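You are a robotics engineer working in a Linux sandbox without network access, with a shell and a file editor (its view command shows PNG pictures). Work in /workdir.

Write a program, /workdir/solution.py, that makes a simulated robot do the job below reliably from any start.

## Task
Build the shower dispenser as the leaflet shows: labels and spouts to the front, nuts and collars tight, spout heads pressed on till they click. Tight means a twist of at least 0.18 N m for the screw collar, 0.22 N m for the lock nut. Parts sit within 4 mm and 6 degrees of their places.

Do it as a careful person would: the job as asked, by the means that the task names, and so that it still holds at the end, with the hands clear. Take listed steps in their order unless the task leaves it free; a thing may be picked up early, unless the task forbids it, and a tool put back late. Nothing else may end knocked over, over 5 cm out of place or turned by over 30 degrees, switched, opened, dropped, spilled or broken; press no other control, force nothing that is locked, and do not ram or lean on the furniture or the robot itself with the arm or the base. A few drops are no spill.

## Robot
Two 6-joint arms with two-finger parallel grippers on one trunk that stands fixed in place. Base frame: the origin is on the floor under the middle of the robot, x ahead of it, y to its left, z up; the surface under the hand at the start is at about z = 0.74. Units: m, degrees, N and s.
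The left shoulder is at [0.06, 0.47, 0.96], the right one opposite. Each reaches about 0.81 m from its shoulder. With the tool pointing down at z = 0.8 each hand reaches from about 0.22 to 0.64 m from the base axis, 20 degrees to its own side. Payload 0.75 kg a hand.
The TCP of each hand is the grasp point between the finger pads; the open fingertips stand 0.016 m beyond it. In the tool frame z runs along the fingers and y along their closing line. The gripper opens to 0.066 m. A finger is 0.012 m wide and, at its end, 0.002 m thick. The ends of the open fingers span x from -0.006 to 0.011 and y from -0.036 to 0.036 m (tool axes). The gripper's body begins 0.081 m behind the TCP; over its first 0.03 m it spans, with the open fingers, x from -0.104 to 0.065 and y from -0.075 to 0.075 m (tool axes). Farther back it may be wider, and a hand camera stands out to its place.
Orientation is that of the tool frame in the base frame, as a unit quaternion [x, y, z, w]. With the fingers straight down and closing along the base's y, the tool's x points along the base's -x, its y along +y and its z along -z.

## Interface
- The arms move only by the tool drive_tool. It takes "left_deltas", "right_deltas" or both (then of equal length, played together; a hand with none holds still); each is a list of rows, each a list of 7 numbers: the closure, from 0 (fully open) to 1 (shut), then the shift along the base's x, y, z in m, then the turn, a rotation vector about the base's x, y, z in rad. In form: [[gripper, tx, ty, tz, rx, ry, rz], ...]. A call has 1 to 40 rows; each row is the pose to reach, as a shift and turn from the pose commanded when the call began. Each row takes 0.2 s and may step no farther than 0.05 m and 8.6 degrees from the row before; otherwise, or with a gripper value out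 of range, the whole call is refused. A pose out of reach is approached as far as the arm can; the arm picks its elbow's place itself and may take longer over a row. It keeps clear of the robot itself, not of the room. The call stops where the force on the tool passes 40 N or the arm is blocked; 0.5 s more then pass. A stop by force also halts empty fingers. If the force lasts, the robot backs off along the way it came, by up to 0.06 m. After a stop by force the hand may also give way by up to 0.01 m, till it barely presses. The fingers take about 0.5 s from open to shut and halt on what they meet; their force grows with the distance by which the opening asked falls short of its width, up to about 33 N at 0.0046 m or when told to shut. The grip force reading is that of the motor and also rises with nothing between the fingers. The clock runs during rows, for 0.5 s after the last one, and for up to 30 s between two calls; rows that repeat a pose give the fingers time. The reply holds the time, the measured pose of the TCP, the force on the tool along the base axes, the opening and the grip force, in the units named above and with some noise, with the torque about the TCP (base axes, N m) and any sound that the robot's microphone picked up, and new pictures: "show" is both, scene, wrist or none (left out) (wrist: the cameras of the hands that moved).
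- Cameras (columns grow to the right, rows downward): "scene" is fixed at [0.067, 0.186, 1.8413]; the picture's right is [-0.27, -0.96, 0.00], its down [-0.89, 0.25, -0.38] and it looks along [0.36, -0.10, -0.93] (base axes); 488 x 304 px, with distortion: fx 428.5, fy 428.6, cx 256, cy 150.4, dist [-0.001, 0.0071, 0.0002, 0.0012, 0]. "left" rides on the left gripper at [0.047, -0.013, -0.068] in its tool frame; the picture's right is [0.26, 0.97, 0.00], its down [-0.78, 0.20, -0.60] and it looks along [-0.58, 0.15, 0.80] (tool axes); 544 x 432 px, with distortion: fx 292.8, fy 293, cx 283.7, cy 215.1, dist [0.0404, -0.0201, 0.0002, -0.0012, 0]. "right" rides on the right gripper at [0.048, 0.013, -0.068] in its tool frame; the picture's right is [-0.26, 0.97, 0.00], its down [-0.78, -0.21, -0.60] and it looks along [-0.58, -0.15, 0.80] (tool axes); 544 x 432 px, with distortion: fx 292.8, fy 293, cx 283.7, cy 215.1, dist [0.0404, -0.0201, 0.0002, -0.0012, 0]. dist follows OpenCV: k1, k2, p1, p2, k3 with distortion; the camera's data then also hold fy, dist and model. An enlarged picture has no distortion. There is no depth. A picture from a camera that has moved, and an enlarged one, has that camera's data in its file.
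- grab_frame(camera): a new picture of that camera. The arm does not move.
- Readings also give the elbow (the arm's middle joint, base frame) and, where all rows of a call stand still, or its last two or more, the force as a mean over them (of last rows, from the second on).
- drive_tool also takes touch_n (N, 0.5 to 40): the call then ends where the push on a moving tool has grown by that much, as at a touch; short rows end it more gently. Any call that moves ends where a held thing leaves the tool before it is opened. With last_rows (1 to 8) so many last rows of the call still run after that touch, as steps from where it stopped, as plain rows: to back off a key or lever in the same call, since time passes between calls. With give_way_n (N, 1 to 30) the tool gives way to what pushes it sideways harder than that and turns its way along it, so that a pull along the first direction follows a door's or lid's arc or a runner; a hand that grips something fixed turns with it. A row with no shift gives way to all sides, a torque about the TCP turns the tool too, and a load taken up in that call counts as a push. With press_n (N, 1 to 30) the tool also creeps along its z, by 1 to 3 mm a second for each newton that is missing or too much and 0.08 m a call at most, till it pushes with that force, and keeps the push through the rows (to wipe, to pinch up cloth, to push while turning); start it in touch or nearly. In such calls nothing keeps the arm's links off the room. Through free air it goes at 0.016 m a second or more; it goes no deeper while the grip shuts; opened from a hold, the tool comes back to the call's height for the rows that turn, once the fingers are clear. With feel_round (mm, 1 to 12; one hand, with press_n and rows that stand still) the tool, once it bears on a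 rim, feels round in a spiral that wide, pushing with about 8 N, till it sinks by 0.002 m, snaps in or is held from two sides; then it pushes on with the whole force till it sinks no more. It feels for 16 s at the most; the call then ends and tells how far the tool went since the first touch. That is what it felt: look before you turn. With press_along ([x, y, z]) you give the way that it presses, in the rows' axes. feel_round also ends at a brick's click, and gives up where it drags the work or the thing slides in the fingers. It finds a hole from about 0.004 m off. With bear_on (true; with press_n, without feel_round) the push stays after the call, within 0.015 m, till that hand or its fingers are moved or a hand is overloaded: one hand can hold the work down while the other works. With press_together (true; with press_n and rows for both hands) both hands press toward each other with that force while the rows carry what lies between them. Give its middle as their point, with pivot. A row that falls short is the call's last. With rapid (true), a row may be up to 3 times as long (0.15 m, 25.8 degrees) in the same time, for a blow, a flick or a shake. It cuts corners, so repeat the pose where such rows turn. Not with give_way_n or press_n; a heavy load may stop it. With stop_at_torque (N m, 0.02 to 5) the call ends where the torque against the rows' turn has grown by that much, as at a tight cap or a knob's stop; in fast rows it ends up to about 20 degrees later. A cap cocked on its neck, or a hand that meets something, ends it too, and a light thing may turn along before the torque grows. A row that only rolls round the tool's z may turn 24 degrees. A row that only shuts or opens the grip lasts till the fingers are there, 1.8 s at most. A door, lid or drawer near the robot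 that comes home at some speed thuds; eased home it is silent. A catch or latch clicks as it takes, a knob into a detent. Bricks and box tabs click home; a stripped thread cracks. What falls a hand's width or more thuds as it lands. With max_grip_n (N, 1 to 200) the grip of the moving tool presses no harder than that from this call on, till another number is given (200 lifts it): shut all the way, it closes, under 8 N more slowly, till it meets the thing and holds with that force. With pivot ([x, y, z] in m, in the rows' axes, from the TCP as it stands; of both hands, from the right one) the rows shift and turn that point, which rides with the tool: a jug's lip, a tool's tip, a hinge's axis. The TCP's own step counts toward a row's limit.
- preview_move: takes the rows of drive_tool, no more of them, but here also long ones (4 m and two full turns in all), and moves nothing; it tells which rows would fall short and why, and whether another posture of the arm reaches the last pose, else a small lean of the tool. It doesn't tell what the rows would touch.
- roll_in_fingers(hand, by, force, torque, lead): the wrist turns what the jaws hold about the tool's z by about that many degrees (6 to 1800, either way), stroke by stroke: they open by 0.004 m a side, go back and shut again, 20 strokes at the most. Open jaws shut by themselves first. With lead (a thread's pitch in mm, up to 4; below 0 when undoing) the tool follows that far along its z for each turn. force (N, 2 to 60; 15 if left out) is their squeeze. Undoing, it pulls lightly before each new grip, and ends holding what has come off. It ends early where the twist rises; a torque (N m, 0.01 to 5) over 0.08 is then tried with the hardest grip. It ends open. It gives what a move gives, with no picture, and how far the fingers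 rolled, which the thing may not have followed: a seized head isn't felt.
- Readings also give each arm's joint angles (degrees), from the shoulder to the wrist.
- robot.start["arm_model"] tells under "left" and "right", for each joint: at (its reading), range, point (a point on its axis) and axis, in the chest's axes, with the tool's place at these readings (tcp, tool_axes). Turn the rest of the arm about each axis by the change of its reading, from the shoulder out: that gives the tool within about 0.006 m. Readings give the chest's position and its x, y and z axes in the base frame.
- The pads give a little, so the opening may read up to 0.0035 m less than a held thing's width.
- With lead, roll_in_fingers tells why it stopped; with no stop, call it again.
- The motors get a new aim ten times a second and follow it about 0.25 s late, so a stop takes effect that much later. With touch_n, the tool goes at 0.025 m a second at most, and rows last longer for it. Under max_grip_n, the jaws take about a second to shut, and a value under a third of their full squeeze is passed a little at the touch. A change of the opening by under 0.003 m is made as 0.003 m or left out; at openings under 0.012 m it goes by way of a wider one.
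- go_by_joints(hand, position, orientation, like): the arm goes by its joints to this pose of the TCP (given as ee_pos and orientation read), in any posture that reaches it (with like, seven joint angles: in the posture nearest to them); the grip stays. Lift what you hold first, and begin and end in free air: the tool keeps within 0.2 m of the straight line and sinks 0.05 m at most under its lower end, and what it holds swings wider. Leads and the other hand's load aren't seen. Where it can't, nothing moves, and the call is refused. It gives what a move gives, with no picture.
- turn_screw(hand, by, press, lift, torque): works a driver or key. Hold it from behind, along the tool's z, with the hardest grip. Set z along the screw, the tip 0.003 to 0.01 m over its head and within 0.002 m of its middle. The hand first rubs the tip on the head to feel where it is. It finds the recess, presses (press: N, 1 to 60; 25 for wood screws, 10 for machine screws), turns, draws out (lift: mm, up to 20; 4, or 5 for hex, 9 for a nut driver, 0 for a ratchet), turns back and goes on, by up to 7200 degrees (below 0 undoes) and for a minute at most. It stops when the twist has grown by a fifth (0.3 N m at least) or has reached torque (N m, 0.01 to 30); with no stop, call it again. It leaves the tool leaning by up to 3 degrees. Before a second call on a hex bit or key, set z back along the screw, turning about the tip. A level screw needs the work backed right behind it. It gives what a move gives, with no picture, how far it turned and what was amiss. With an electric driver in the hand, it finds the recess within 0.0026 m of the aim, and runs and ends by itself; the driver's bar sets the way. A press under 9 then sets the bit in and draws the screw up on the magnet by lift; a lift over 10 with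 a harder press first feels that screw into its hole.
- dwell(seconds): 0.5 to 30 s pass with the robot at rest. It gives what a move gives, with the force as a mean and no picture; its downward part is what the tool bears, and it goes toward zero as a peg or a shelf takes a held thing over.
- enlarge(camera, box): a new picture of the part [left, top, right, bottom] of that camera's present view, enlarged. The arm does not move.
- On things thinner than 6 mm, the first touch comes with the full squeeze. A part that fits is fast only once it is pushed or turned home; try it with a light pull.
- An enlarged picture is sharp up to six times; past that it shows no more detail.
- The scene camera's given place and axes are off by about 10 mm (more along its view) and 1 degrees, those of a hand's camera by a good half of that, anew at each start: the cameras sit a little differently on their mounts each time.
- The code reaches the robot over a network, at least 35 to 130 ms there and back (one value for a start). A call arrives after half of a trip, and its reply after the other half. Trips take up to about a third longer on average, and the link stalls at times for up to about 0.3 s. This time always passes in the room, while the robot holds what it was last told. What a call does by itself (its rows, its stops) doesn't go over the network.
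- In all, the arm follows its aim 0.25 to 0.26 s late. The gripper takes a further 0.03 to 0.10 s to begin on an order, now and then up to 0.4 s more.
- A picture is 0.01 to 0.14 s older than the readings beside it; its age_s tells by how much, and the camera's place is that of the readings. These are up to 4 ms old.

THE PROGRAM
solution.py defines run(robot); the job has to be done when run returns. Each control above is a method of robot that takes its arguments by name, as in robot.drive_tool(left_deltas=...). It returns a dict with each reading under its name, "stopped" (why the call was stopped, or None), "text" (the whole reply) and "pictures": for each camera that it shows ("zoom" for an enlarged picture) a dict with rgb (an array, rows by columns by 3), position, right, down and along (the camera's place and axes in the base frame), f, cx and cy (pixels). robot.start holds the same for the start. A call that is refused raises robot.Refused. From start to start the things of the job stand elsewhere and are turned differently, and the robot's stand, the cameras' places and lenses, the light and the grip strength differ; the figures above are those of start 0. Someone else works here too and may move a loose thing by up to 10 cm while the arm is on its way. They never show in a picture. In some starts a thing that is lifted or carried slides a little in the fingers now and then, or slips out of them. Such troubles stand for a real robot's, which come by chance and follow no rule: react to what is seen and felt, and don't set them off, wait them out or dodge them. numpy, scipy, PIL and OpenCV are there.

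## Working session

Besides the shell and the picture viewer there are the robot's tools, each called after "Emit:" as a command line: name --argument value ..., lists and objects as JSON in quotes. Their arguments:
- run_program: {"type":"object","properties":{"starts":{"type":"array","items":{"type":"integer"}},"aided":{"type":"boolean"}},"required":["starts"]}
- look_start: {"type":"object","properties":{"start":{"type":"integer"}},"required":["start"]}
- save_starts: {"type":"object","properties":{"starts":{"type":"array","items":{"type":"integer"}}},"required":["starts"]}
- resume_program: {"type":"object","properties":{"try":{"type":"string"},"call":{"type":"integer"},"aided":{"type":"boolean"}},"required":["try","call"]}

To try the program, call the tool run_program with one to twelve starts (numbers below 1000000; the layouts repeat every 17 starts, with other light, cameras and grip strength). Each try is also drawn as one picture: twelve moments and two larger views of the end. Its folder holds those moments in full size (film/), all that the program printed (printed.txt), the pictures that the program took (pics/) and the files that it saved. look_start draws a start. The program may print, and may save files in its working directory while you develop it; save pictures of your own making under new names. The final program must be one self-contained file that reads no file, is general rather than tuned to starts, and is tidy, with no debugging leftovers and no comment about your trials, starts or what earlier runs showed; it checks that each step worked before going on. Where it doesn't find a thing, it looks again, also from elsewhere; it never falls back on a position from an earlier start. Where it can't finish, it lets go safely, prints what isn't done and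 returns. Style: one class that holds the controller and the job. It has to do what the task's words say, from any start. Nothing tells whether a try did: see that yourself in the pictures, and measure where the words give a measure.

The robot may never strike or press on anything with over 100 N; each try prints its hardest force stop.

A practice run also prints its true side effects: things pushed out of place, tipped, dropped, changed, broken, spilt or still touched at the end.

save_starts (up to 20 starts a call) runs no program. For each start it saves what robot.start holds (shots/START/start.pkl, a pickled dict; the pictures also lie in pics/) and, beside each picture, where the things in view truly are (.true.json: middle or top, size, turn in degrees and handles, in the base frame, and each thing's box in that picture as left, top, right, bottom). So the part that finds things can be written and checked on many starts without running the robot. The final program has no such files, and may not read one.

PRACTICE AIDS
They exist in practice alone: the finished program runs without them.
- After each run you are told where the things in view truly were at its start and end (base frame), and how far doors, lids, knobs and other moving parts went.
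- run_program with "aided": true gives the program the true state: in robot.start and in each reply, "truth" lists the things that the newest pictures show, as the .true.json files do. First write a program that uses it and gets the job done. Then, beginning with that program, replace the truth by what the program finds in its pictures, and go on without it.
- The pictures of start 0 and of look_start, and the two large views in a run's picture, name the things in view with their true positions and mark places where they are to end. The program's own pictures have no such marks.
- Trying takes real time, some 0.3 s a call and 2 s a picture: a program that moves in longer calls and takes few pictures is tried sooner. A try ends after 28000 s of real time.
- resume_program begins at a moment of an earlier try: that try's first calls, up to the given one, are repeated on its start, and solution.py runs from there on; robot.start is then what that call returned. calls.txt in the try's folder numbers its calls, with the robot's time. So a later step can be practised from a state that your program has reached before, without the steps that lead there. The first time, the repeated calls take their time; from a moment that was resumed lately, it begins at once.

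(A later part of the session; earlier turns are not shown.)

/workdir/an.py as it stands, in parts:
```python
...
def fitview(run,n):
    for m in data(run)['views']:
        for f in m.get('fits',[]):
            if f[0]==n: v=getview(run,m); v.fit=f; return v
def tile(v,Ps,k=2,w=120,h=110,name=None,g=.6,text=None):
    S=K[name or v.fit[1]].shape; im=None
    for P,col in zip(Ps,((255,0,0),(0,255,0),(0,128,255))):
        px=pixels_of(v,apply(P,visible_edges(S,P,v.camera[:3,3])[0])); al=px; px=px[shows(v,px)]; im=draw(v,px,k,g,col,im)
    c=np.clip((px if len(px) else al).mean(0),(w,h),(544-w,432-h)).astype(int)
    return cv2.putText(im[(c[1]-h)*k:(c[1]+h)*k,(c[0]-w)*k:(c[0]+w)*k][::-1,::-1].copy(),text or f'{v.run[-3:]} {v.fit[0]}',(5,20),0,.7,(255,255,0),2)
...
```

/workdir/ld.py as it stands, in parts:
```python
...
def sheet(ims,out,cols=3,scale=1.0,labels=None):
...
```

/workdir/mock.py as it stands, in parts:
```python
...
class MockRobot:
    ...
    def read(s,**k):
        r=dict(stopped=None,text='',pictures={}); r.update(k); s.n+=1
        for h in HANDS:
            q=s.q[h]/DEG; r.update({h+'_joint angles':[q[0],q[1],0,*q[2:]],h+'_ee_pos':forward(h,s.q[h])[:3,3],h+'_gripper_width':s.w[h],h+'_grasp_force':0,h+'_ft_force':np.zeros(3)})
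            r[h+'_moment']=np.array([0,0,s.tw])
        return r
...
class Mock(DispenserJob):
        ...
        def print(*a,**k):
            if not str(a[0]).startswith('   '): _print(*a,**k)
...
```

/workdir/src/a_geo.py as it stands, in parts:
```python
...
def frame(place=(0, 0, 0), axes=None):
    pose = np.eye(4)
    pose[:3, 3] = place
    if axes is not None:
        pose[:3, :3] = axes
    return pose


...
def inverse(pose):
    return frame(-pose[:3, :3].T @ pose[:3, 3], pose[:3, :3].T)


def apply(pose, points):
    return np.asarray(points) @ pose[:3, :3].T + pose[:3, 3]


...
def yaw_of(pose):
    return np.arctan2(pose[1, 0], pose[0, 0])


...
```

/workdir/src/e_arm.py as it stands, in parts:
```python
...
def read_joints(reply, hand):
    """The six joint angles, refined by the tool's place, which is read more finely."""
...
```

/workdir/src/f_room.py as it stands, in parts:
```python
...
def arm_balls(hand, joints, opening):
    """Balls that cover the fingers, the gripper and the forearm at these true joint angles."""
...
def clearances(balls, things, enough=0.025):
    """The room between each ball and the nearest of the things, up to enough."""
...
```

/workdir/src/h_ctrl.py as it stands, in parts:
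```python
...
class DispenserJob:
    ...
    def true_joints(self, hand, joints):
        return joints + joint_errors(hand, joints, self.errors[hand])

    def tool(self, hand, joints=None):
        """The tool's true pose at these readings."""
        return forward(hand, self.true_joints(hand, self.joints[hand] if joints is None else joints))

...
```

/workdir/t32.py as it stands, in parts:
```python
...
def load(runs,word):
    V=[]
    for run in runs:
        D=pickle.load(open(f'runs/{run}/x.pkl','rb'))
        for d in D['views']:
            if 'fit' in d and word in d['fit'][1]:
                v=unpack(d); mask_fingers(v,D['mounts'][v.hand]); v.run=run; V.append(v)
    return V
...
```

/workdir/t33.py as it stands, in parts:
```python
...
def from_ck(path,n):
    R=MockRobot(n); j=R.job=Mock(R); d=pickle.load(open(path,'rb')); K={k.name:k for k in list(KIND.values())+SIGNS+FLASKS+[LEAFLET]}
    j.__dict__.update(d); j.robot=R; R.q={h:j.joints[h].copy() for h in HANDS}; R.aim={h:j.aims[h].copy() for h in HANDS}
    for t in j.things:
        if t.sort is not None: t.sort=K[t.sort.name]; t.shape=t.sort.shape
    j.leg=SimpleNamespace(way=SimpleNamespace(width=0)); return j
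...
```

```bash
cd /workdir && ls runs/032_start107/*.ck | tail -8; cat > t47.py <<'EOF'
exec(open('/workdir/t33.py').read().split("if __name__=='__main__':\n    j=from")[0])
D=pickle.load(open('runs/032_start107/x.pkl','rb')); ck=sorted(_g.glob('runs/032_start107/c*.ck')); ck=[c for c in ck if int(c.split('_')[-1][:-3])<825][-1]; print(ck); j=from_ck(ck,0)
for r in D['rec']:
    if r[1]=='drive_tool' and 808<=r[0]<=832:
        q=read_joints(r[3],'right'); B=arm_balls('right',j.true_joints('right',q),r[3]['right_gripper_width']); c=sorted((round(clearances(B,[o]).min()*1e3,1),o.name,int(clearances(B,[o]).argmin())) for o in j.things)[:3]
        T=inverse(j.base)@j.tool('right',q); print(r[0],f3(apply(T,(.003,0,.009)),1e3),round(yaw_of(T)/DEG),r[3]['right_gripper_width'],r[3]['right_ft_force'],[(float(a),b,k) for a,b,k in c],f3(q/DEG))
print(len(FINGER_BALLS),len(BODY_BALLS))
EOF
python3 t47.py
```

```text
runs/032_start107/c15_686.ck
runs/032_start107/c16_718.ck
runs/032_start107/c17_749.ck
runs/032_start107/c18_851.ck
runs/032_start107/c19_911.ck
runs/032_start107/c20_983.ck
runs/032_start107/c21_1007.ck
runs/032_start107/c22_1037.ck
runs/032_start107/c17_749.ck
808 [ -0.6   72.4  138.16] -90 0.0324 [-2.9, -2.8, -0.3] [(1.5, 'pump insert', 68), (2.9, 'pump insert', 102), (3.3, 'shampoo flask', 41)] [ 41.99  56.56  40.16  35.11  59.78 -59.  ]
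809 [ -0.46  72.44 136.49] -93 0.0324 [15.5, 14.4, 0.3] [(1.8, 'pump insert', 69), (2.1, 'pump insert', 101), (3.4, 'shampoo flask', 0)] [ 42.6   54.57  44.29  34.    55.7  -56.  ]
810 [ -0.18  72.6  136.45] -98 0.0324 [15.8, 12.9, 0.0] [(1.5, 'pump insert', 101), (2.1, 'pump insert', 69), (3.2, 'shampoo flask', 0)] [ 43.33  52.72  47.81  32.3   51.8  -51.8 ]
811 [  0.13  72.   136.46] -102 0.0324 [5.3, 5.2, 0.2] [(2.5, 'pump insert', 55), (2.9, 'pump insert', 101), (2.9, 'shampoo flask', 0)] [ 43.96  51.03  51.12  30.79  48.1  -47.8 ]
812 [ -0.35  72.77 136.65] -105 0.0324 [12.7, 11.8, -0.1] [(1.9, 'pump insert', 69), (3.3, 'shampoo flask', 41), (4.8, 'pump insert', 101)] [ 44.94  49.53  54.    28.11  44.29 -42.9 ]
813 [  0.21  72.92 136.43] -109 0.0324 [12.8, 12.1, -0.6] [(2.3, 'pump insert', 69), (3.2, 'shampoo flask', 0), (7.4, 'pump insert', 101)] [ 45.73  48.77  55.38  24.91  42.   -36.9 ]
814 [  0.54  72.54 136.44] -114 0.0324 [13.5, 11.4, 0.3] [(2.8, 'pump insert', 69), (2.8, 'shampoo flask', 0), (6.0, 'pump insert', 81)] [ 46.49  47.82  57.29  21.8   39.28 -31.  ]
815 [  0.62  72.6  136.4 ] -118 0.0324 [12.1, 13.0, -0.5] [(2.8, 'pump insert', 69), (2.9, 'shampoo flask', 0), (4.6, 'pump insert', 81)] [ 47.48  47.18  58.46  17.    37.27 -23.4 ]
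816 [ -0.28  72.41 136.43] -121 0.0324 [11.5, 11.7, -0.8] [(2.1, 'pump insert', 55), (3.1, 'pump insert', 52), (3.3, 'shampoo flask', 41)] [ 48.5   46.41  59.99  12.    35.19 -15.9 ]
817 [  0.38  72.33 136.49] -125 0.0324 [11.3, 11.7, 0.4] [(2.7, 'pump insert', 52), (2.8, 'pump insert', 55), (3.1, 'shampoo flask', 0)] [49.34 46.27 60.22  6.81 34.52 -7.7 ]
818 [  0.24  72.35 136.49] -130 0.0324 [11.8, 12.3, -1.1] [(2.6, 'pump insert', 55), (3.3, 'shampoo flask', 0), (3.4, 'pump insert', 52)] [50.41 46.14 60.48  0.5  34.1   1.6 ]
819 [  0.06  71.81 136.59] -134 0.0324 [-7.5, -10.6, 0.1] [(2.9, 'pump insert', 55), (3.1, 'shampoo flask', 0), (4.4, 'pump insert', 52)] [51.32 46.19 60.28 -5.   34.69  9.9 ]
820 [  0.06  72.2  136.35] -137 0.0324 [-8.3, -12.3, 0.2] [(2.7, 'pump insert', 55), (3.4, 'shampoo flask', 0), (7.1, 'pump insert', 52)] [ 52.33  46.63  59.48 -10.6   35.87  18.3 ]
821 [  0.2   72.32 136.38] -141 0.0324 [-7.6, -12.5, -0.2] [(2.7, 'pump insert', 55), (3.4, 'shampoo flask', 41), (9.9, 'pump insert', 52)] [ 53.3   47.16  58.49 -15.7   37.48  26.2 ]
822 [  0.48  72.33 136.28] -145 0.0324 [-7.5, -12.8, -0.2] [(3.0, 'pump insert', 55), (3.4, 'shampoo flask', 0), (11.3, 'locking yoke', 0)] [ 54.1  47.8  57.3 -19.6  39.3  32.9]
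823 [  0.54  72.4  136.31] -150 0.0324 [-7.1, -13.7, 0.7] [(3.0, 'pump insert', 55), (3.3, 'shampoo flask', 41), (11.3, 'locking yoke', 0)] [ 55.07  48.76  55.51 -23.6   41.99  39.7 ]
824 [ -0.81  73.96 136.42] -150 0.0423 [-8.2, -12.3, 0.8] [(5.9, 'pump insert', 55), (6.2, 'shampoo flask', 41), (11.5, 'locking yoke', 0)] [ 55.21  48.97  54.96 -23.2   42.48  39.4 ]
825 [ -6.25  72.34 137.06] -128 0.0411 [-6.0, 1.2, 7.7] [(-0.4, 'pump insert', 52), (1.5, 'pump insert', 55), (1.7, 'shampoo flask', 66)] [ 47.34  47.2   57.67  18.71  40.18 -16.2 ]
826 [ -6.1   72.18 137.81] -130 0.0408 [-3.7, 4.4, 4.2] [(-0.7, 'pump insert', 52), (1.5, 'pump insert', 55), (1.7, 'shampoo flask', 66)] [ 47.1   47.42  57.02  19.5   41.11 -15.9 ]
827 [ -5.92  72.24 138.83] -131 0.0408 [-8.8, -0.3, 3.2] [(-0.9, 'pump insert', 52), (1.6, 'pump insert', 55), (1.6, 'shampoo flask', 41)] [ 46.88  47.59  56.51  20.3   41.81 -15.2 ]
828 [ -5.74  72.36 139.41] -133 0.0411 [-8.6, -0.8, 2.5] [(-1.0, 'pump insert', 52), (1.6, 'shampoo flask', 41), (1.9, 'pump insert', 55)] [ 46.72  47.9   55.69  20.7   42.79 -14.4 ]
829 [ -3.19  70.15 139.09] -133 0.0345 [-2.9, 3.1, 2.1] [(-1.4, 'pump insert', 52), (1.8, 'shampoo flask', 41), (2.0, 'pump insert', 55)] [ 46.44  47.89  55.79  20.71  42.7  -14.6 ]
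830 [ -2.95  70.22 139.  ] -133 0.0345 [5.6, 7.5, 4.6] [(-1.2, 'pump insert', 52), (2.0, 'shampoo flask', 41), (2.2, 'pump insert', 55)] [ 46.49  48.09  55.28  20.2   43.18 -14.  ]
831 [ -5.91  72.48 139.71] -133 0.0417 [-2.2, 3.8, 3.7] [(-1.1, 'pump insert', 52), (1.7, 'shampoo flask', 41), (2.0, 'pump insert', 55)] [ 46.8   47.99  55.36  20.2   43.17 -13.7 ]
832 [ -0.2   69.9  133.78] -90 0.0423 [-14.2, -11.5, -0.3] [(3.9, 'pump insert', 102), (6.9, 'pump insert', 56), (8.1, 'shampoo flask', 25)] [ 41.83  56.53  40.91  35.1   59.49 -59.1 ]
41 25
```

```bash
cd /workdir && python3 - <<'EOF'
exec(open('/workdir/an.py').read().split("if __name__")[0])
L=[]
for run,ids in (('032_start103',[10,11,16]),('032_start106',[10,11,23,24]),('032_start105',[21,22,23,24,31])):
    for n in ids:
        v=fitview(run,n); L.append(tile(v,[v.fit[3]@frame((0,0,0))],3,90,72,g=.7))
sheet(L,'v/a.png',4,.72)
EOF
grep -E "fit#(2[0-9]|3[0-9]) " runs/032_start105/log.txt | cut -c1-60 | head -20
```

```text
  fit#20 drip grid held share 0.70 n81 [-0.62  0.35 -0.34  0
  fit#21 drip grid held share 0.53 n82 [-0.36  0.4  -0.47 -0
  fit#22 drip grid held share 0.58 n82 [-0.56  0.42 -1.06  0
  fit#23 drip grid rest share 0.77 n148 [ 1.41 -0.55  1.14  
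  fit#24 body wash sign rest share 0.55 n98 [ 0.86  1.69 -0.
  fit#25 body wash sign rest share 0.59 n100 [ 0.24 -0.71 -0
  fit#26 body wash sign held share 0.83 n79 [-0.43 -0.04 -0.
  fit#27 body wash sign held share 0.84 n80 [-0.4  -0.03 -0.
  fit#28 body wash sign held share 0.64 n80 [ 0.12 -0.02  0.
  fit#29 body wash sign held share 0.68 n94 [ 7.74 -0.04 -2.
  fit#30 body wash sign rest share 0.74 n93 [ 0.65 -0.54 -0.
  fit#31 body wash sign rest share 0.78 n100 [-1.48  0.08  0
  fit#32 body wash sign rest share 0.75 n100 [ 0.48 -0.02  0
  fit#33 body wash sign held share 0.65 n109 [-0.1  -0.23 -0
  fit#34 body wash sign held share 0.71 n108 [-1.31 -0.24 -0
  fit#35 body wash sign held share 0.62 n109 [-0.08 -0.09 -0
  fit#36 body wash sign held share 0.69 n108 [-1.7  -0.11  0
  fit#37 body wash sign held share 0.55 n93 [-0.23 -0.07  0.
  fit#38 body wash sign held share 0.57 n103 [-0.12 -0.09  3
  fit#39 body wash sign rest share 0.77 n100 [-0.96 -0.48  0
```

View /workdir/v/a.png

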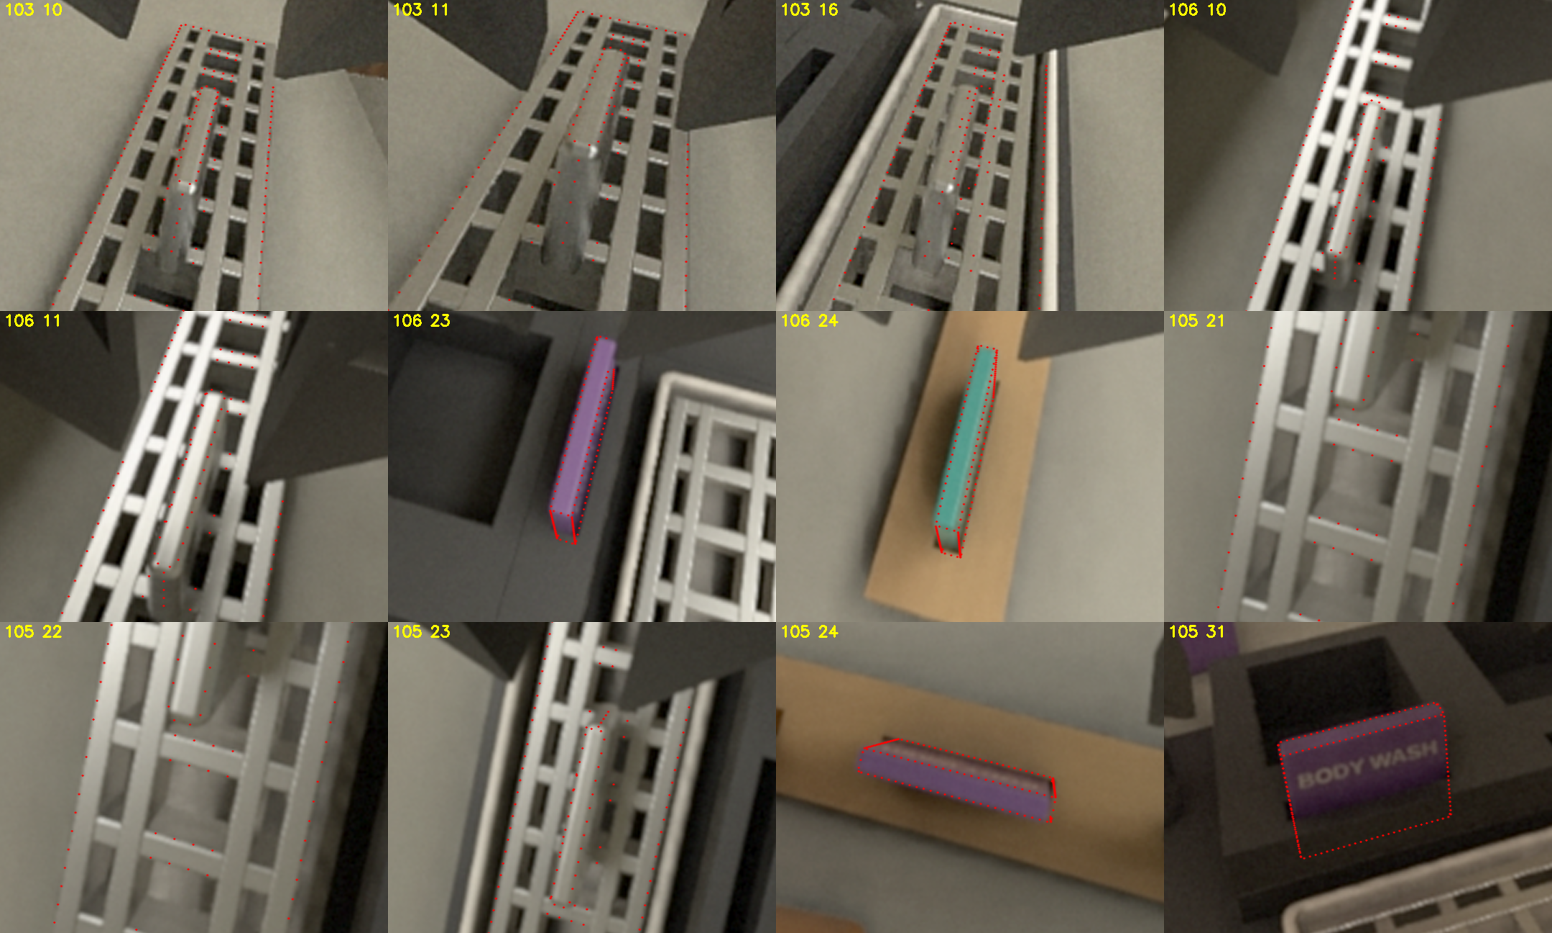

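```bash
cd /workdir && cp dev_solution.py solution.py && cat solution.py && wc -l src/* && cat src/a_geo.py src/b_shape.py src/c_view.py
```

```text
exec(open('/workdir/devjob.py').read())
import traceback
def run(robot):
    j=Lab(robot)
    try: j.build(); print('DONE',j.robot.n,round(time.time()-j.t0))
    except Exception: print(traceback.format_exc())
    finally: j.save()
   99 src/a_geo.py
  118 src/b_shape.py
  152 src/c_view.py
   50 src/d_finger.py
  111 src/e_arm.py
  189 src/f_parts.py
   69 src/f_room.py
  154 src/g_find.py
  267 src/h_ctrl.py
  203 src/i_move.py
  156 src/j_work.py
   76 src/k_screw.py
   76 src/l_stock.py
  115 src/m_job.py
 1835 total
"""Build the shower dispenser of the leaflet with two soft arms and their hand cameras."""

import itertools
from types import SimpleNamespace

import cv2
import numpy as np

MM = 1e-3
DEG = np.pi / 180
UP = np.array([0.0, 0.0, 1.0])
TABLE = 0.74
HANDS = ("left", "right")
FULL_OPENING = 0.066


# ---------------------------------------------------------------- rigid motions

def turn(vector):
    return cv2.Rodrigues(np.asarray(vector, float))[0]


def turn_y(angle):
    c, s = np.cos(angle), np.sin(angle)
    return np.array([[c, 0, s], [0, 1, 0], [-s, 0, c]])


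def turn_z(angle):
    c, s = np.cos(angle), np.sin(angle)
    return np.array([[c, -s, 0], [s, c, 0], [0, 0, 1]])


def rotvec(matrix):
    sine = np.array([matrix[2, 1] - matrix[1, 2], matrix[0, 2] - matrix[2, 0], matrix[1, 0] - matrix[0, 1]]) / 2
    angle = np.arctan2(norm(sine), (np.trace(matrix[:3, :3]) - 1) / 2)
    if angle > 3:
        return cv2.Rodrigues(np.ascontiguousarray(matrix[:3, :3]))[0].ravel()
    return sine / np.sinc(angle / np.pi)


def frame(place=(0, 0, 0), axes=None):
    pose = np.eye(4)
    pose[:3, 3] = place
    if axes is not None:
        pose[:3, :3] = axes
    return pose


def flat(x, y, yaw=0.0, z=TABLE):
    return frame((x, y, z), turn_z(yaw))


def inverse(pose):
    return frame(-pose[:3, :3].T @ pose[:3, 3], pose[:3, :3].T)


def apply(pose, points):
    return np.asarray(points) @ pose[:3, :3].T + pose[:3, 3]


def nudge(six):
    """The small motion of a shift and a rotation vector."""
    return frame(six[:3], turn(six[3:]))


def gap(first, second):
    """The motion from one pose to another, in the first one's axes."""
    step = inverse(first) @ second
    return np.r_[step[:3, 3], rotvec(step)]


def carry_over(pose):
    """The matrix that takes a small motion in this pose's frame into the frame that the pose is given in."""
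    axes = pose[:3, :3]
    return np.block([[axes, np.cross(pose[:3, 3], axes.T).T], [np.zeros((3, 3)), axes]])


def shifted(pose, shift):
    return frame(pose[:3, 3] + shift, pose[:3, :3])


def yaw_of(pose):
    return np.arctan2(pose[1, 0], pose[0, 0])


def tilt_of(pose):
    return np.arccos(np.clip(pose[2, 2], -1, 1))


def wrap(angle, period=2 * np.pi):
    return (angle + period / 2) % period - period / 2


def unit(vectors):
    return vectors / (np.linalg.norm(vectors, axis=-1, keepdims=True) + 1e-12)


def norm(vector):
    return float(np.linalg.norm(vector))
# ---------------------------------------------------------------- shapes
# A shape is a list of pieces in millimetres: edges that a body shows and solids that hide edges.

def line(start, end):
    return [("line", start, end)]


def rect(x0, x1, y0, y1, z, corner=0.0):
    return ([("line", (x, y0 + corner, z), (x, y1 - corner, z)) for x in (x0, x1)]
            + [("line", (x0 + corner, y, z), (x1 - corner, y, z)) for y in (y0, y1)])


def ring(radius, z, x=0.0, y=0.0):
    return [("ring", x, y, radius, z)]


def flank(radius, z0, z1, x=0.0, y=0.0):
    """The two outlines of an upright cylinder; where they lie depends on the eye."""
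    return [("flank", (x, y, z0), (x, y, z1), radius)]


def box(x0, x1, y0, y1, z0, z1):
    return [("box", min(x0, x1), min(y0, y1), z0, max(x0, x1), max(y0, y1), z1)]


def rod(radius, z0, z1, x=0.0, y=0.0):
    return [("rod", x, y, radius, z0, z1)]


def drum(radius, z0, z1, x=0.0, y=0.0):
    return ring(radius, z0, x, y) + ring(radius, z1, x, y) + flank(radius, z0, z1, x, y) + rod(radius, z0, z1, x, y)


def rounded(x, y, height, radius):
    """A block with rounded edges; x and y are its half sizes."""
    outer, pieces = np.array([[-x, -y, 0], [x, y, height]], float), []
    inner = outer + [[radius], [-radius]]
    for axis in np.eye(3, dtype=bool):
        pieces += box(*np.where(axis, outer, inner).T.ravel())
        for corner in itertools.product(*inner.T):
            if corner @ axis == inner[0] @ axis:
                pieces.append(("flank", corner, np.where(axis, inner[1], corner), radius))
    return pieces + [rod(radius, *inner[:, 2], *corner)[0] for corner in itertools.product(*inner.T[:2])]


def steps_along(length, spacing):
    count = max(2, round(length / spacing))
    return (np.arange(count) + 0.5) / count


def sample_shape(pieces, spacing):
    """Points along the shape's edges with their directions, and its solids, in metres."""
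    points, ways, radii = [np.zeros((0, 3))], [np.zeros((0, 3))], [np.zeros(0)]
    for form, *sizes in pieces:
        if form in ("line", "flank"):
            run = np.subtract(sizes[1], sizes[0])
            steps = steps_along(norm(run), spacing)[:, None]
            for radius in (sizes[2], -sizes[2]) if form == "flank" else (0,):
                points.append(sizes[0] + steps * run)
                ways.append(np.ones_like(steps) * unit(run))
                radii.append(np.full(len(steps), radius))
        elif form == "ring":
            x, y, radius, z = sizes
            angle = 2 * np.pi * steps_along(max(2 * np.pi * radius, 8 * spacing), spacing)
            c, s = np.cos(angle), np.sin(angle)
            points.append(np.c_[x + radius * c, y + radius * s, z + 0 * c])
            ways.append(np.c_[-s, c, 0 * c])
            radii.append(0 * c)
    boxes, rods = ([piece[1:] for piece in pieces if piece[0] == form] for form in ("box", "rod"))
    hulls = [list(itertools.product(*zip(sizes[:3], sizes[3:]))) for sizes in boxes]
    hulls += [[(x + radius * np.cos(angle), y + radius * np.sin(angle), z) for angle in np.arange(12) * 30 * DEG
               for z in (z0, z1)] for x, y, radius, z0, z1 in rods]
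    corners = np.concatenate(points + hulls) * MM
    return SimpleNamespace(points=np.concatenate(points) * MM, ways=np.concatenate(ways) * spacing * MM,
                           radii=np.concatenate(radii) * MM,
                           boxes=np.reshape(boxes, (-1, 2, 3)) * MM, rods=np.reshape(rods, (-1, 5)) * MM,
                           hulls=[np.array(hull) * MM for hull in hulls], low=corners.min(0), high=corners.max(0))


def shape_edges(shape, eye):
    """All edge points and directions for an eye at this place in the shape's frame."""
    radii, aside = shape.radii[:, None], np.cross(unit(shape.ways), eye - shape.points)
    cosine = abs(radii) / np.maximum(np.linalg.norm(aside, axis=1, keepdims=True), abs(radii) + 1e-9)
    toward = np.cross(unit(aside), unit(shape.ways))
    return shape.points + abs(radii) * cosine * toward + radii * np.sqrt(1 - cosine ** 2) * unit(aside), shape.ways


def hidden_by(shape, points, eye, grow=-0.3 * MM):
    """Which points the shape's solids hide from the eye."""
    rays = eye - points
    rays[np.abs(rays) < 1e-9] = 1e-9
    hidden = np.zeros(len(points), bool)
    for low, high in shape.boxes:
        a, b = (low - grow - points) / rays, (high + grow - points) / rays
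        enter, leave = np.minimum(a, b).max(1), np.maximum(a, b).min(1)
        hidden |= (enter < leave) & (leave > 0) & (enter < 1)
    square = (rays[:, :2] ** 2).sum(1)
    for x, y, radius, z0, z1 in shape.rods:
        off = points[:, :2] - (x, y)
        nearest = -(off * rays[:, :2]).sum(1) / square
        half = nearest ** 2 - ((off ** 2).sum(1) - (radius + grow) ** 2) / square
        root = np.sqrt(np.maximum(half, 0))
        a, b = (z0 - grow - points[:, 2]) / rays[:, 2], (z1 + grow - points[:, 2]) / rays[:, 2]
        enter = np.maximum(nearest - root, np.minimum(a, b))
        leave = np.minimum(nearest + root, np.maximum(a, b))
        hidden |= (half > 0) & (enter < leave) & (leave > 0) & (enter < 1)
    return hidden


def visible_edges(shape, pose, eye, others=()):
    """The edges of a shape at this pose that neither it nor the other (shape, pose) pairs hide."""
    own_eye = apply(inverse(pose), eye)
    points, ways = shape_edges(shape, own_eye)
    keep = ~hidden_by(shape, points, own_eye)
    for other, other_pose in others:
        back = inverse(other_pose)
        keep &= ~hidden_by(other, apply(back @ pose, points), apply(back, eye), grow=1.0 * MM)
    return points[keep], ways[keep]
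# ---------------------------------------------------------------- pictures and edge fitting

def make_view(picture, hand, joints, opening):
    """One picture of a hand camera, with the readings taken beside it."""
    rgb = picture["rgb"]
    return SimpleNamespace(
        hand=hand, joints=joints, opening=opening, rgb=rgb, size=np.array(rgb.shape[1::-1]),
        focal=np.array([picture["f"], picture.get("fy", picture["f"])]),
        middle=np.array([picture["cx"], picture["cy"]]), lens=np.array(picture.get("dist", np.zeros(5)), float),
        free=np.ones(rgb.shape[:2], np.uint8), camera=None, blurred={})


def project(view, points):
    """Pixels of points given in the camera's frame."""
    xy = np.clip(points[..., :2] / np.maximum(points[..., 2:], 1e-4), -1.6, 1.6)
    k1, k2, p1, p2 = view.lens[:4]
    x, y = xy[..., 0], xy[..., 1]
    r2 = np.minimum(x * x + y * y, 1.8)
    scale = 1 + k1 * r2 + k2 * r2 * r2
    bent = np.stack([x * scale + 2 * p1 * x * y + p2 * (r2 + 2 * x * x),
                     y * scale + 2 * p2 * x * y + p1 * (r2 + 2 * y * y)], -1)
    return bent * view.focal + view.middle


def pixels_of(view, points):
    return project(view, apply(inverse(view.camera), points))


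def on_level(view, pixels, height):
    """Where the pixels' rays meet a level plane."""
    pixels, eye = np.asarray(pixels, float), view.camera[:3, 3]
    rays = np.concatenate([(pixels - view.middle) / view.focal, np.ones_like(pixels[..., :1])], -1)
    for _ in range(3):
        rays[..., :2] += (pixels - project(view, rays)) / view.focal
    rays = rays @ view.camera[:3, :3].T
    return eye + rays * ((height - eye[2]) / np.minimum(rays[..., 2:], -1e-3))


def shows(view, pixels, margin=3):
    inside = ((pixels >= margin) & (pixels < view.size - 1 - margin)).all(-1)
    at = np.clip(pixels, 0, view.size - 1).astype(int)
    return inside & (view.free[at[..., 1], at[..., 0]] > 0)


def colours(view, pixels, blur=0.7):
    if blur not in view.blurred:
        view.blurred[blur] = cv2.GaussianBlur(view.rgb.astype(np.float32), (0, 0), blur)
    rows = pixels.reshape(-1, pixels.shape[-2], 2).astype(np.float32)
    found = cv2.remap(view.blurred[blur], rows, None, cv2.INTER_LINEAR, borderMode=cv2.BORDER_REPLICATE)
    return found.reshape(*pixels.shape[:-1], 3)


def edge_peaks(view, pixels, ways, normals, reach):
    """Where edges cross each normal within reach: offsets in pixels and strengths from 0 to 1."""
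    step = 1.0 if reach > 10 else 0.5
    across = np.arange(-reach - 3, reach + 3.1, step)
    length = np.clip(np.linalg.norm(ways, axis=1), 2, 14)[:, None, None, None]
    along = np.linspace(-0.5, 0.5, 7)[None, :, None, None] * length * unit(ways)[:, None, None]
    centres = pixels[:, None] + across[None, :, None] * normals[:, None]
    band = colours(view, centres[:, None] + along).mean(1)
    span = round(1 / step)
    slope = np.zeros_like(band)
    slope[:, span:-span] = band[:, 2 * span:] - band[:, :-2 * span]
    grey = slope.mean(2)
    size = np.sqrt(grey ** 2 + 0.7 * (slope - grey[..., None]).var(2))
    level = cv2.blur(band.mean(2), (8 * span + 1, 1))
    contrast = size / (1.5 + 0.018 * level)
    left, here, right = size[:, :-2], size[:, 1:-1], size[:, 2:]
    peak = (here >= left) & (here > right) & shows(view, centres[:, 1:-1], 1)
    strength = np.where(peak, contrast[:, 1:-1] ** 2 / (1 + contrast[:, 1:-1] ** 2), 0)
    strength *= 0.7 + 0.3 * np.tanh(contrast[:, 1:-1] / 5)
    offset = across[1:-1] + step * np.clip(0.5 * (left - right) / (left - 2 * here + right - 1e-6), -0.5, 0.5)
    best = np.argsort(-strength, 1)[:, :3 + reach // 5]
    return np.take_along_axis(offset, best, 1), np.take_along_axis(strength, best, 1)


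def gather_edges(sights, values, covariance, least_reach):
    """Edge peaks beside every visible model edge, and how the edges move with the values.

    A sight is a view with a function that takes the values and gives the visible edge points and
    their directions in the model's frame, and one that gives the model's pose in the camera.
    """
    slopes, offsets, strengths = [], [], []
    tiny = 1e-5
    for view, edges, place in sights:
        points, ways = edges(values)
        pose = place(values)
        local = apply(pose, points)
        pixels = project(view, local)
        keep = shows(view, pixels) & (local[:, 2] > 0.015)
        if keep.sum() < 3:
            continue
        points, ways, pixels = points[keep], ways[keep], pixels[keep]
        runs = project(view, apply(pose, points + ways / 2)) - project(view, apply(pose, points - ways / 2))
        normals = unit(runs[:, ::-1] * (1, -1))
        slope = np.stack([((project(view, apply(place(values + tiny * way), points)) - pixels) * normals).sum(1)
                          for way in np.eye(len(values))], 1) / tiny
        spread = np.sqrt(np.einsum("ij,jk,ik->i", slope, covariance, slope))
        reach = int(np.clip(2.8 * np.percentile(spread, 90), least_reach, 70))
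        offset, strength = edge_peaks(view, pixels, runs, normals, reach)
        pad = ((0, 0), (0, 17 - offset.shape[1]))
        slopes.append(slope)
        offsets.append(np.pad(offset, pad))
        strengths.append(np.pad(strength, pad))
    if not slopes:
        return None
    offsets, strengths = np.concatenate(offsets), np.concatenate(strengths)
    used = max(1, int((strengths > 0).any(0).sum()))
    return np.concatenate(slopes), offsets[:, :used].astype(np.float32), strengths[:, :used].astype(np.float32)


def settle(slopes, offsets, strengths, steps, pull, prior, width):
    """Move each guess to the edge peaks within about width pixels; gives the guesses and their scores."""
    for _ in range(3):
        miss = offsets[None] - (steps @ slopes.T).astype(np.float32)[..., None]
        vote = strengths[None] / (1 + (miss / width) ** 2) ** 2
        best = vote.argmax(2)[..., None]
        vote, miss = np.take_along_axis(vote, best, 2)[..., 0], np.take_along_axis(miss, best, 2)[..., 0]
        weight = vote / (2 * width ** 2)
        information = (slopes.T[None] * weight[:, None]) @ slopes
        push = (weight * miss) @ slopes - (steps - pull) @ prior
        steps = steps + np.linalg.solve(information + prior, push[..., None])[..., 0]
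    scores = vote.sum(1) - 0.5 * np.einsum("ij,jk,ik->i", steps - pull, prior, steps - pull)
    return steps, scores, information, vote


def fit_edges(sights, covariance, guesses=60):
    """The values, zero beforehand with this covariance, that lay the model's edges on the pictures'."""
    covariance = np.asarray(covariance, float)
    if covariance.ndim == 1:
        covariance = np.diag(covariance ** 2)
    prior, size = np.linalg.inv(covariance), len(covariance)
    values = np.zeros(size)
    found = gather_edges(sights, values, covariance, 5)
    if found is None:
        return SimpleNamespace(values=values, information=prior * 0, share=0.0, count=0)
    few = [part[::max(1, len(part) // 250)] for part in found]
    spread = np.sqrt(np.einsum("ij,jk,ik->i", few[0], covariance, few[0])).mean()
    steps = np.random.default_rng(0).multivariate_normal(values, 1.3 * covariance, guesses)
    steps[0] = 0
    width = np.clip(spread / 3, 1.5, 6)
    for share in (1, 0.6, 0.35):
        steps, scores, _, _ = settle(*few, steps, values, prior, max(1.5, share * width))
        steps = steps[np.argsort(-scores)[:max(1, len(steps) // 3)]]
    values = steps[0]
    for width in (2.0, 1.0):
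        found = gather_edges(sights, values, covariance * 0, 6)
        if found is None:
            return SimpleNamespace(values=values, information=prior * 0, share=0.0, count=0)
        step, _, information, vote = settle(*found, np.zeros((1, size)), -values, prior, width)
        values = values + step[0]
    return SimpleNamespace(values=values, information=information[0], share=float(vote.mean()), count=vote.shape[1])
```

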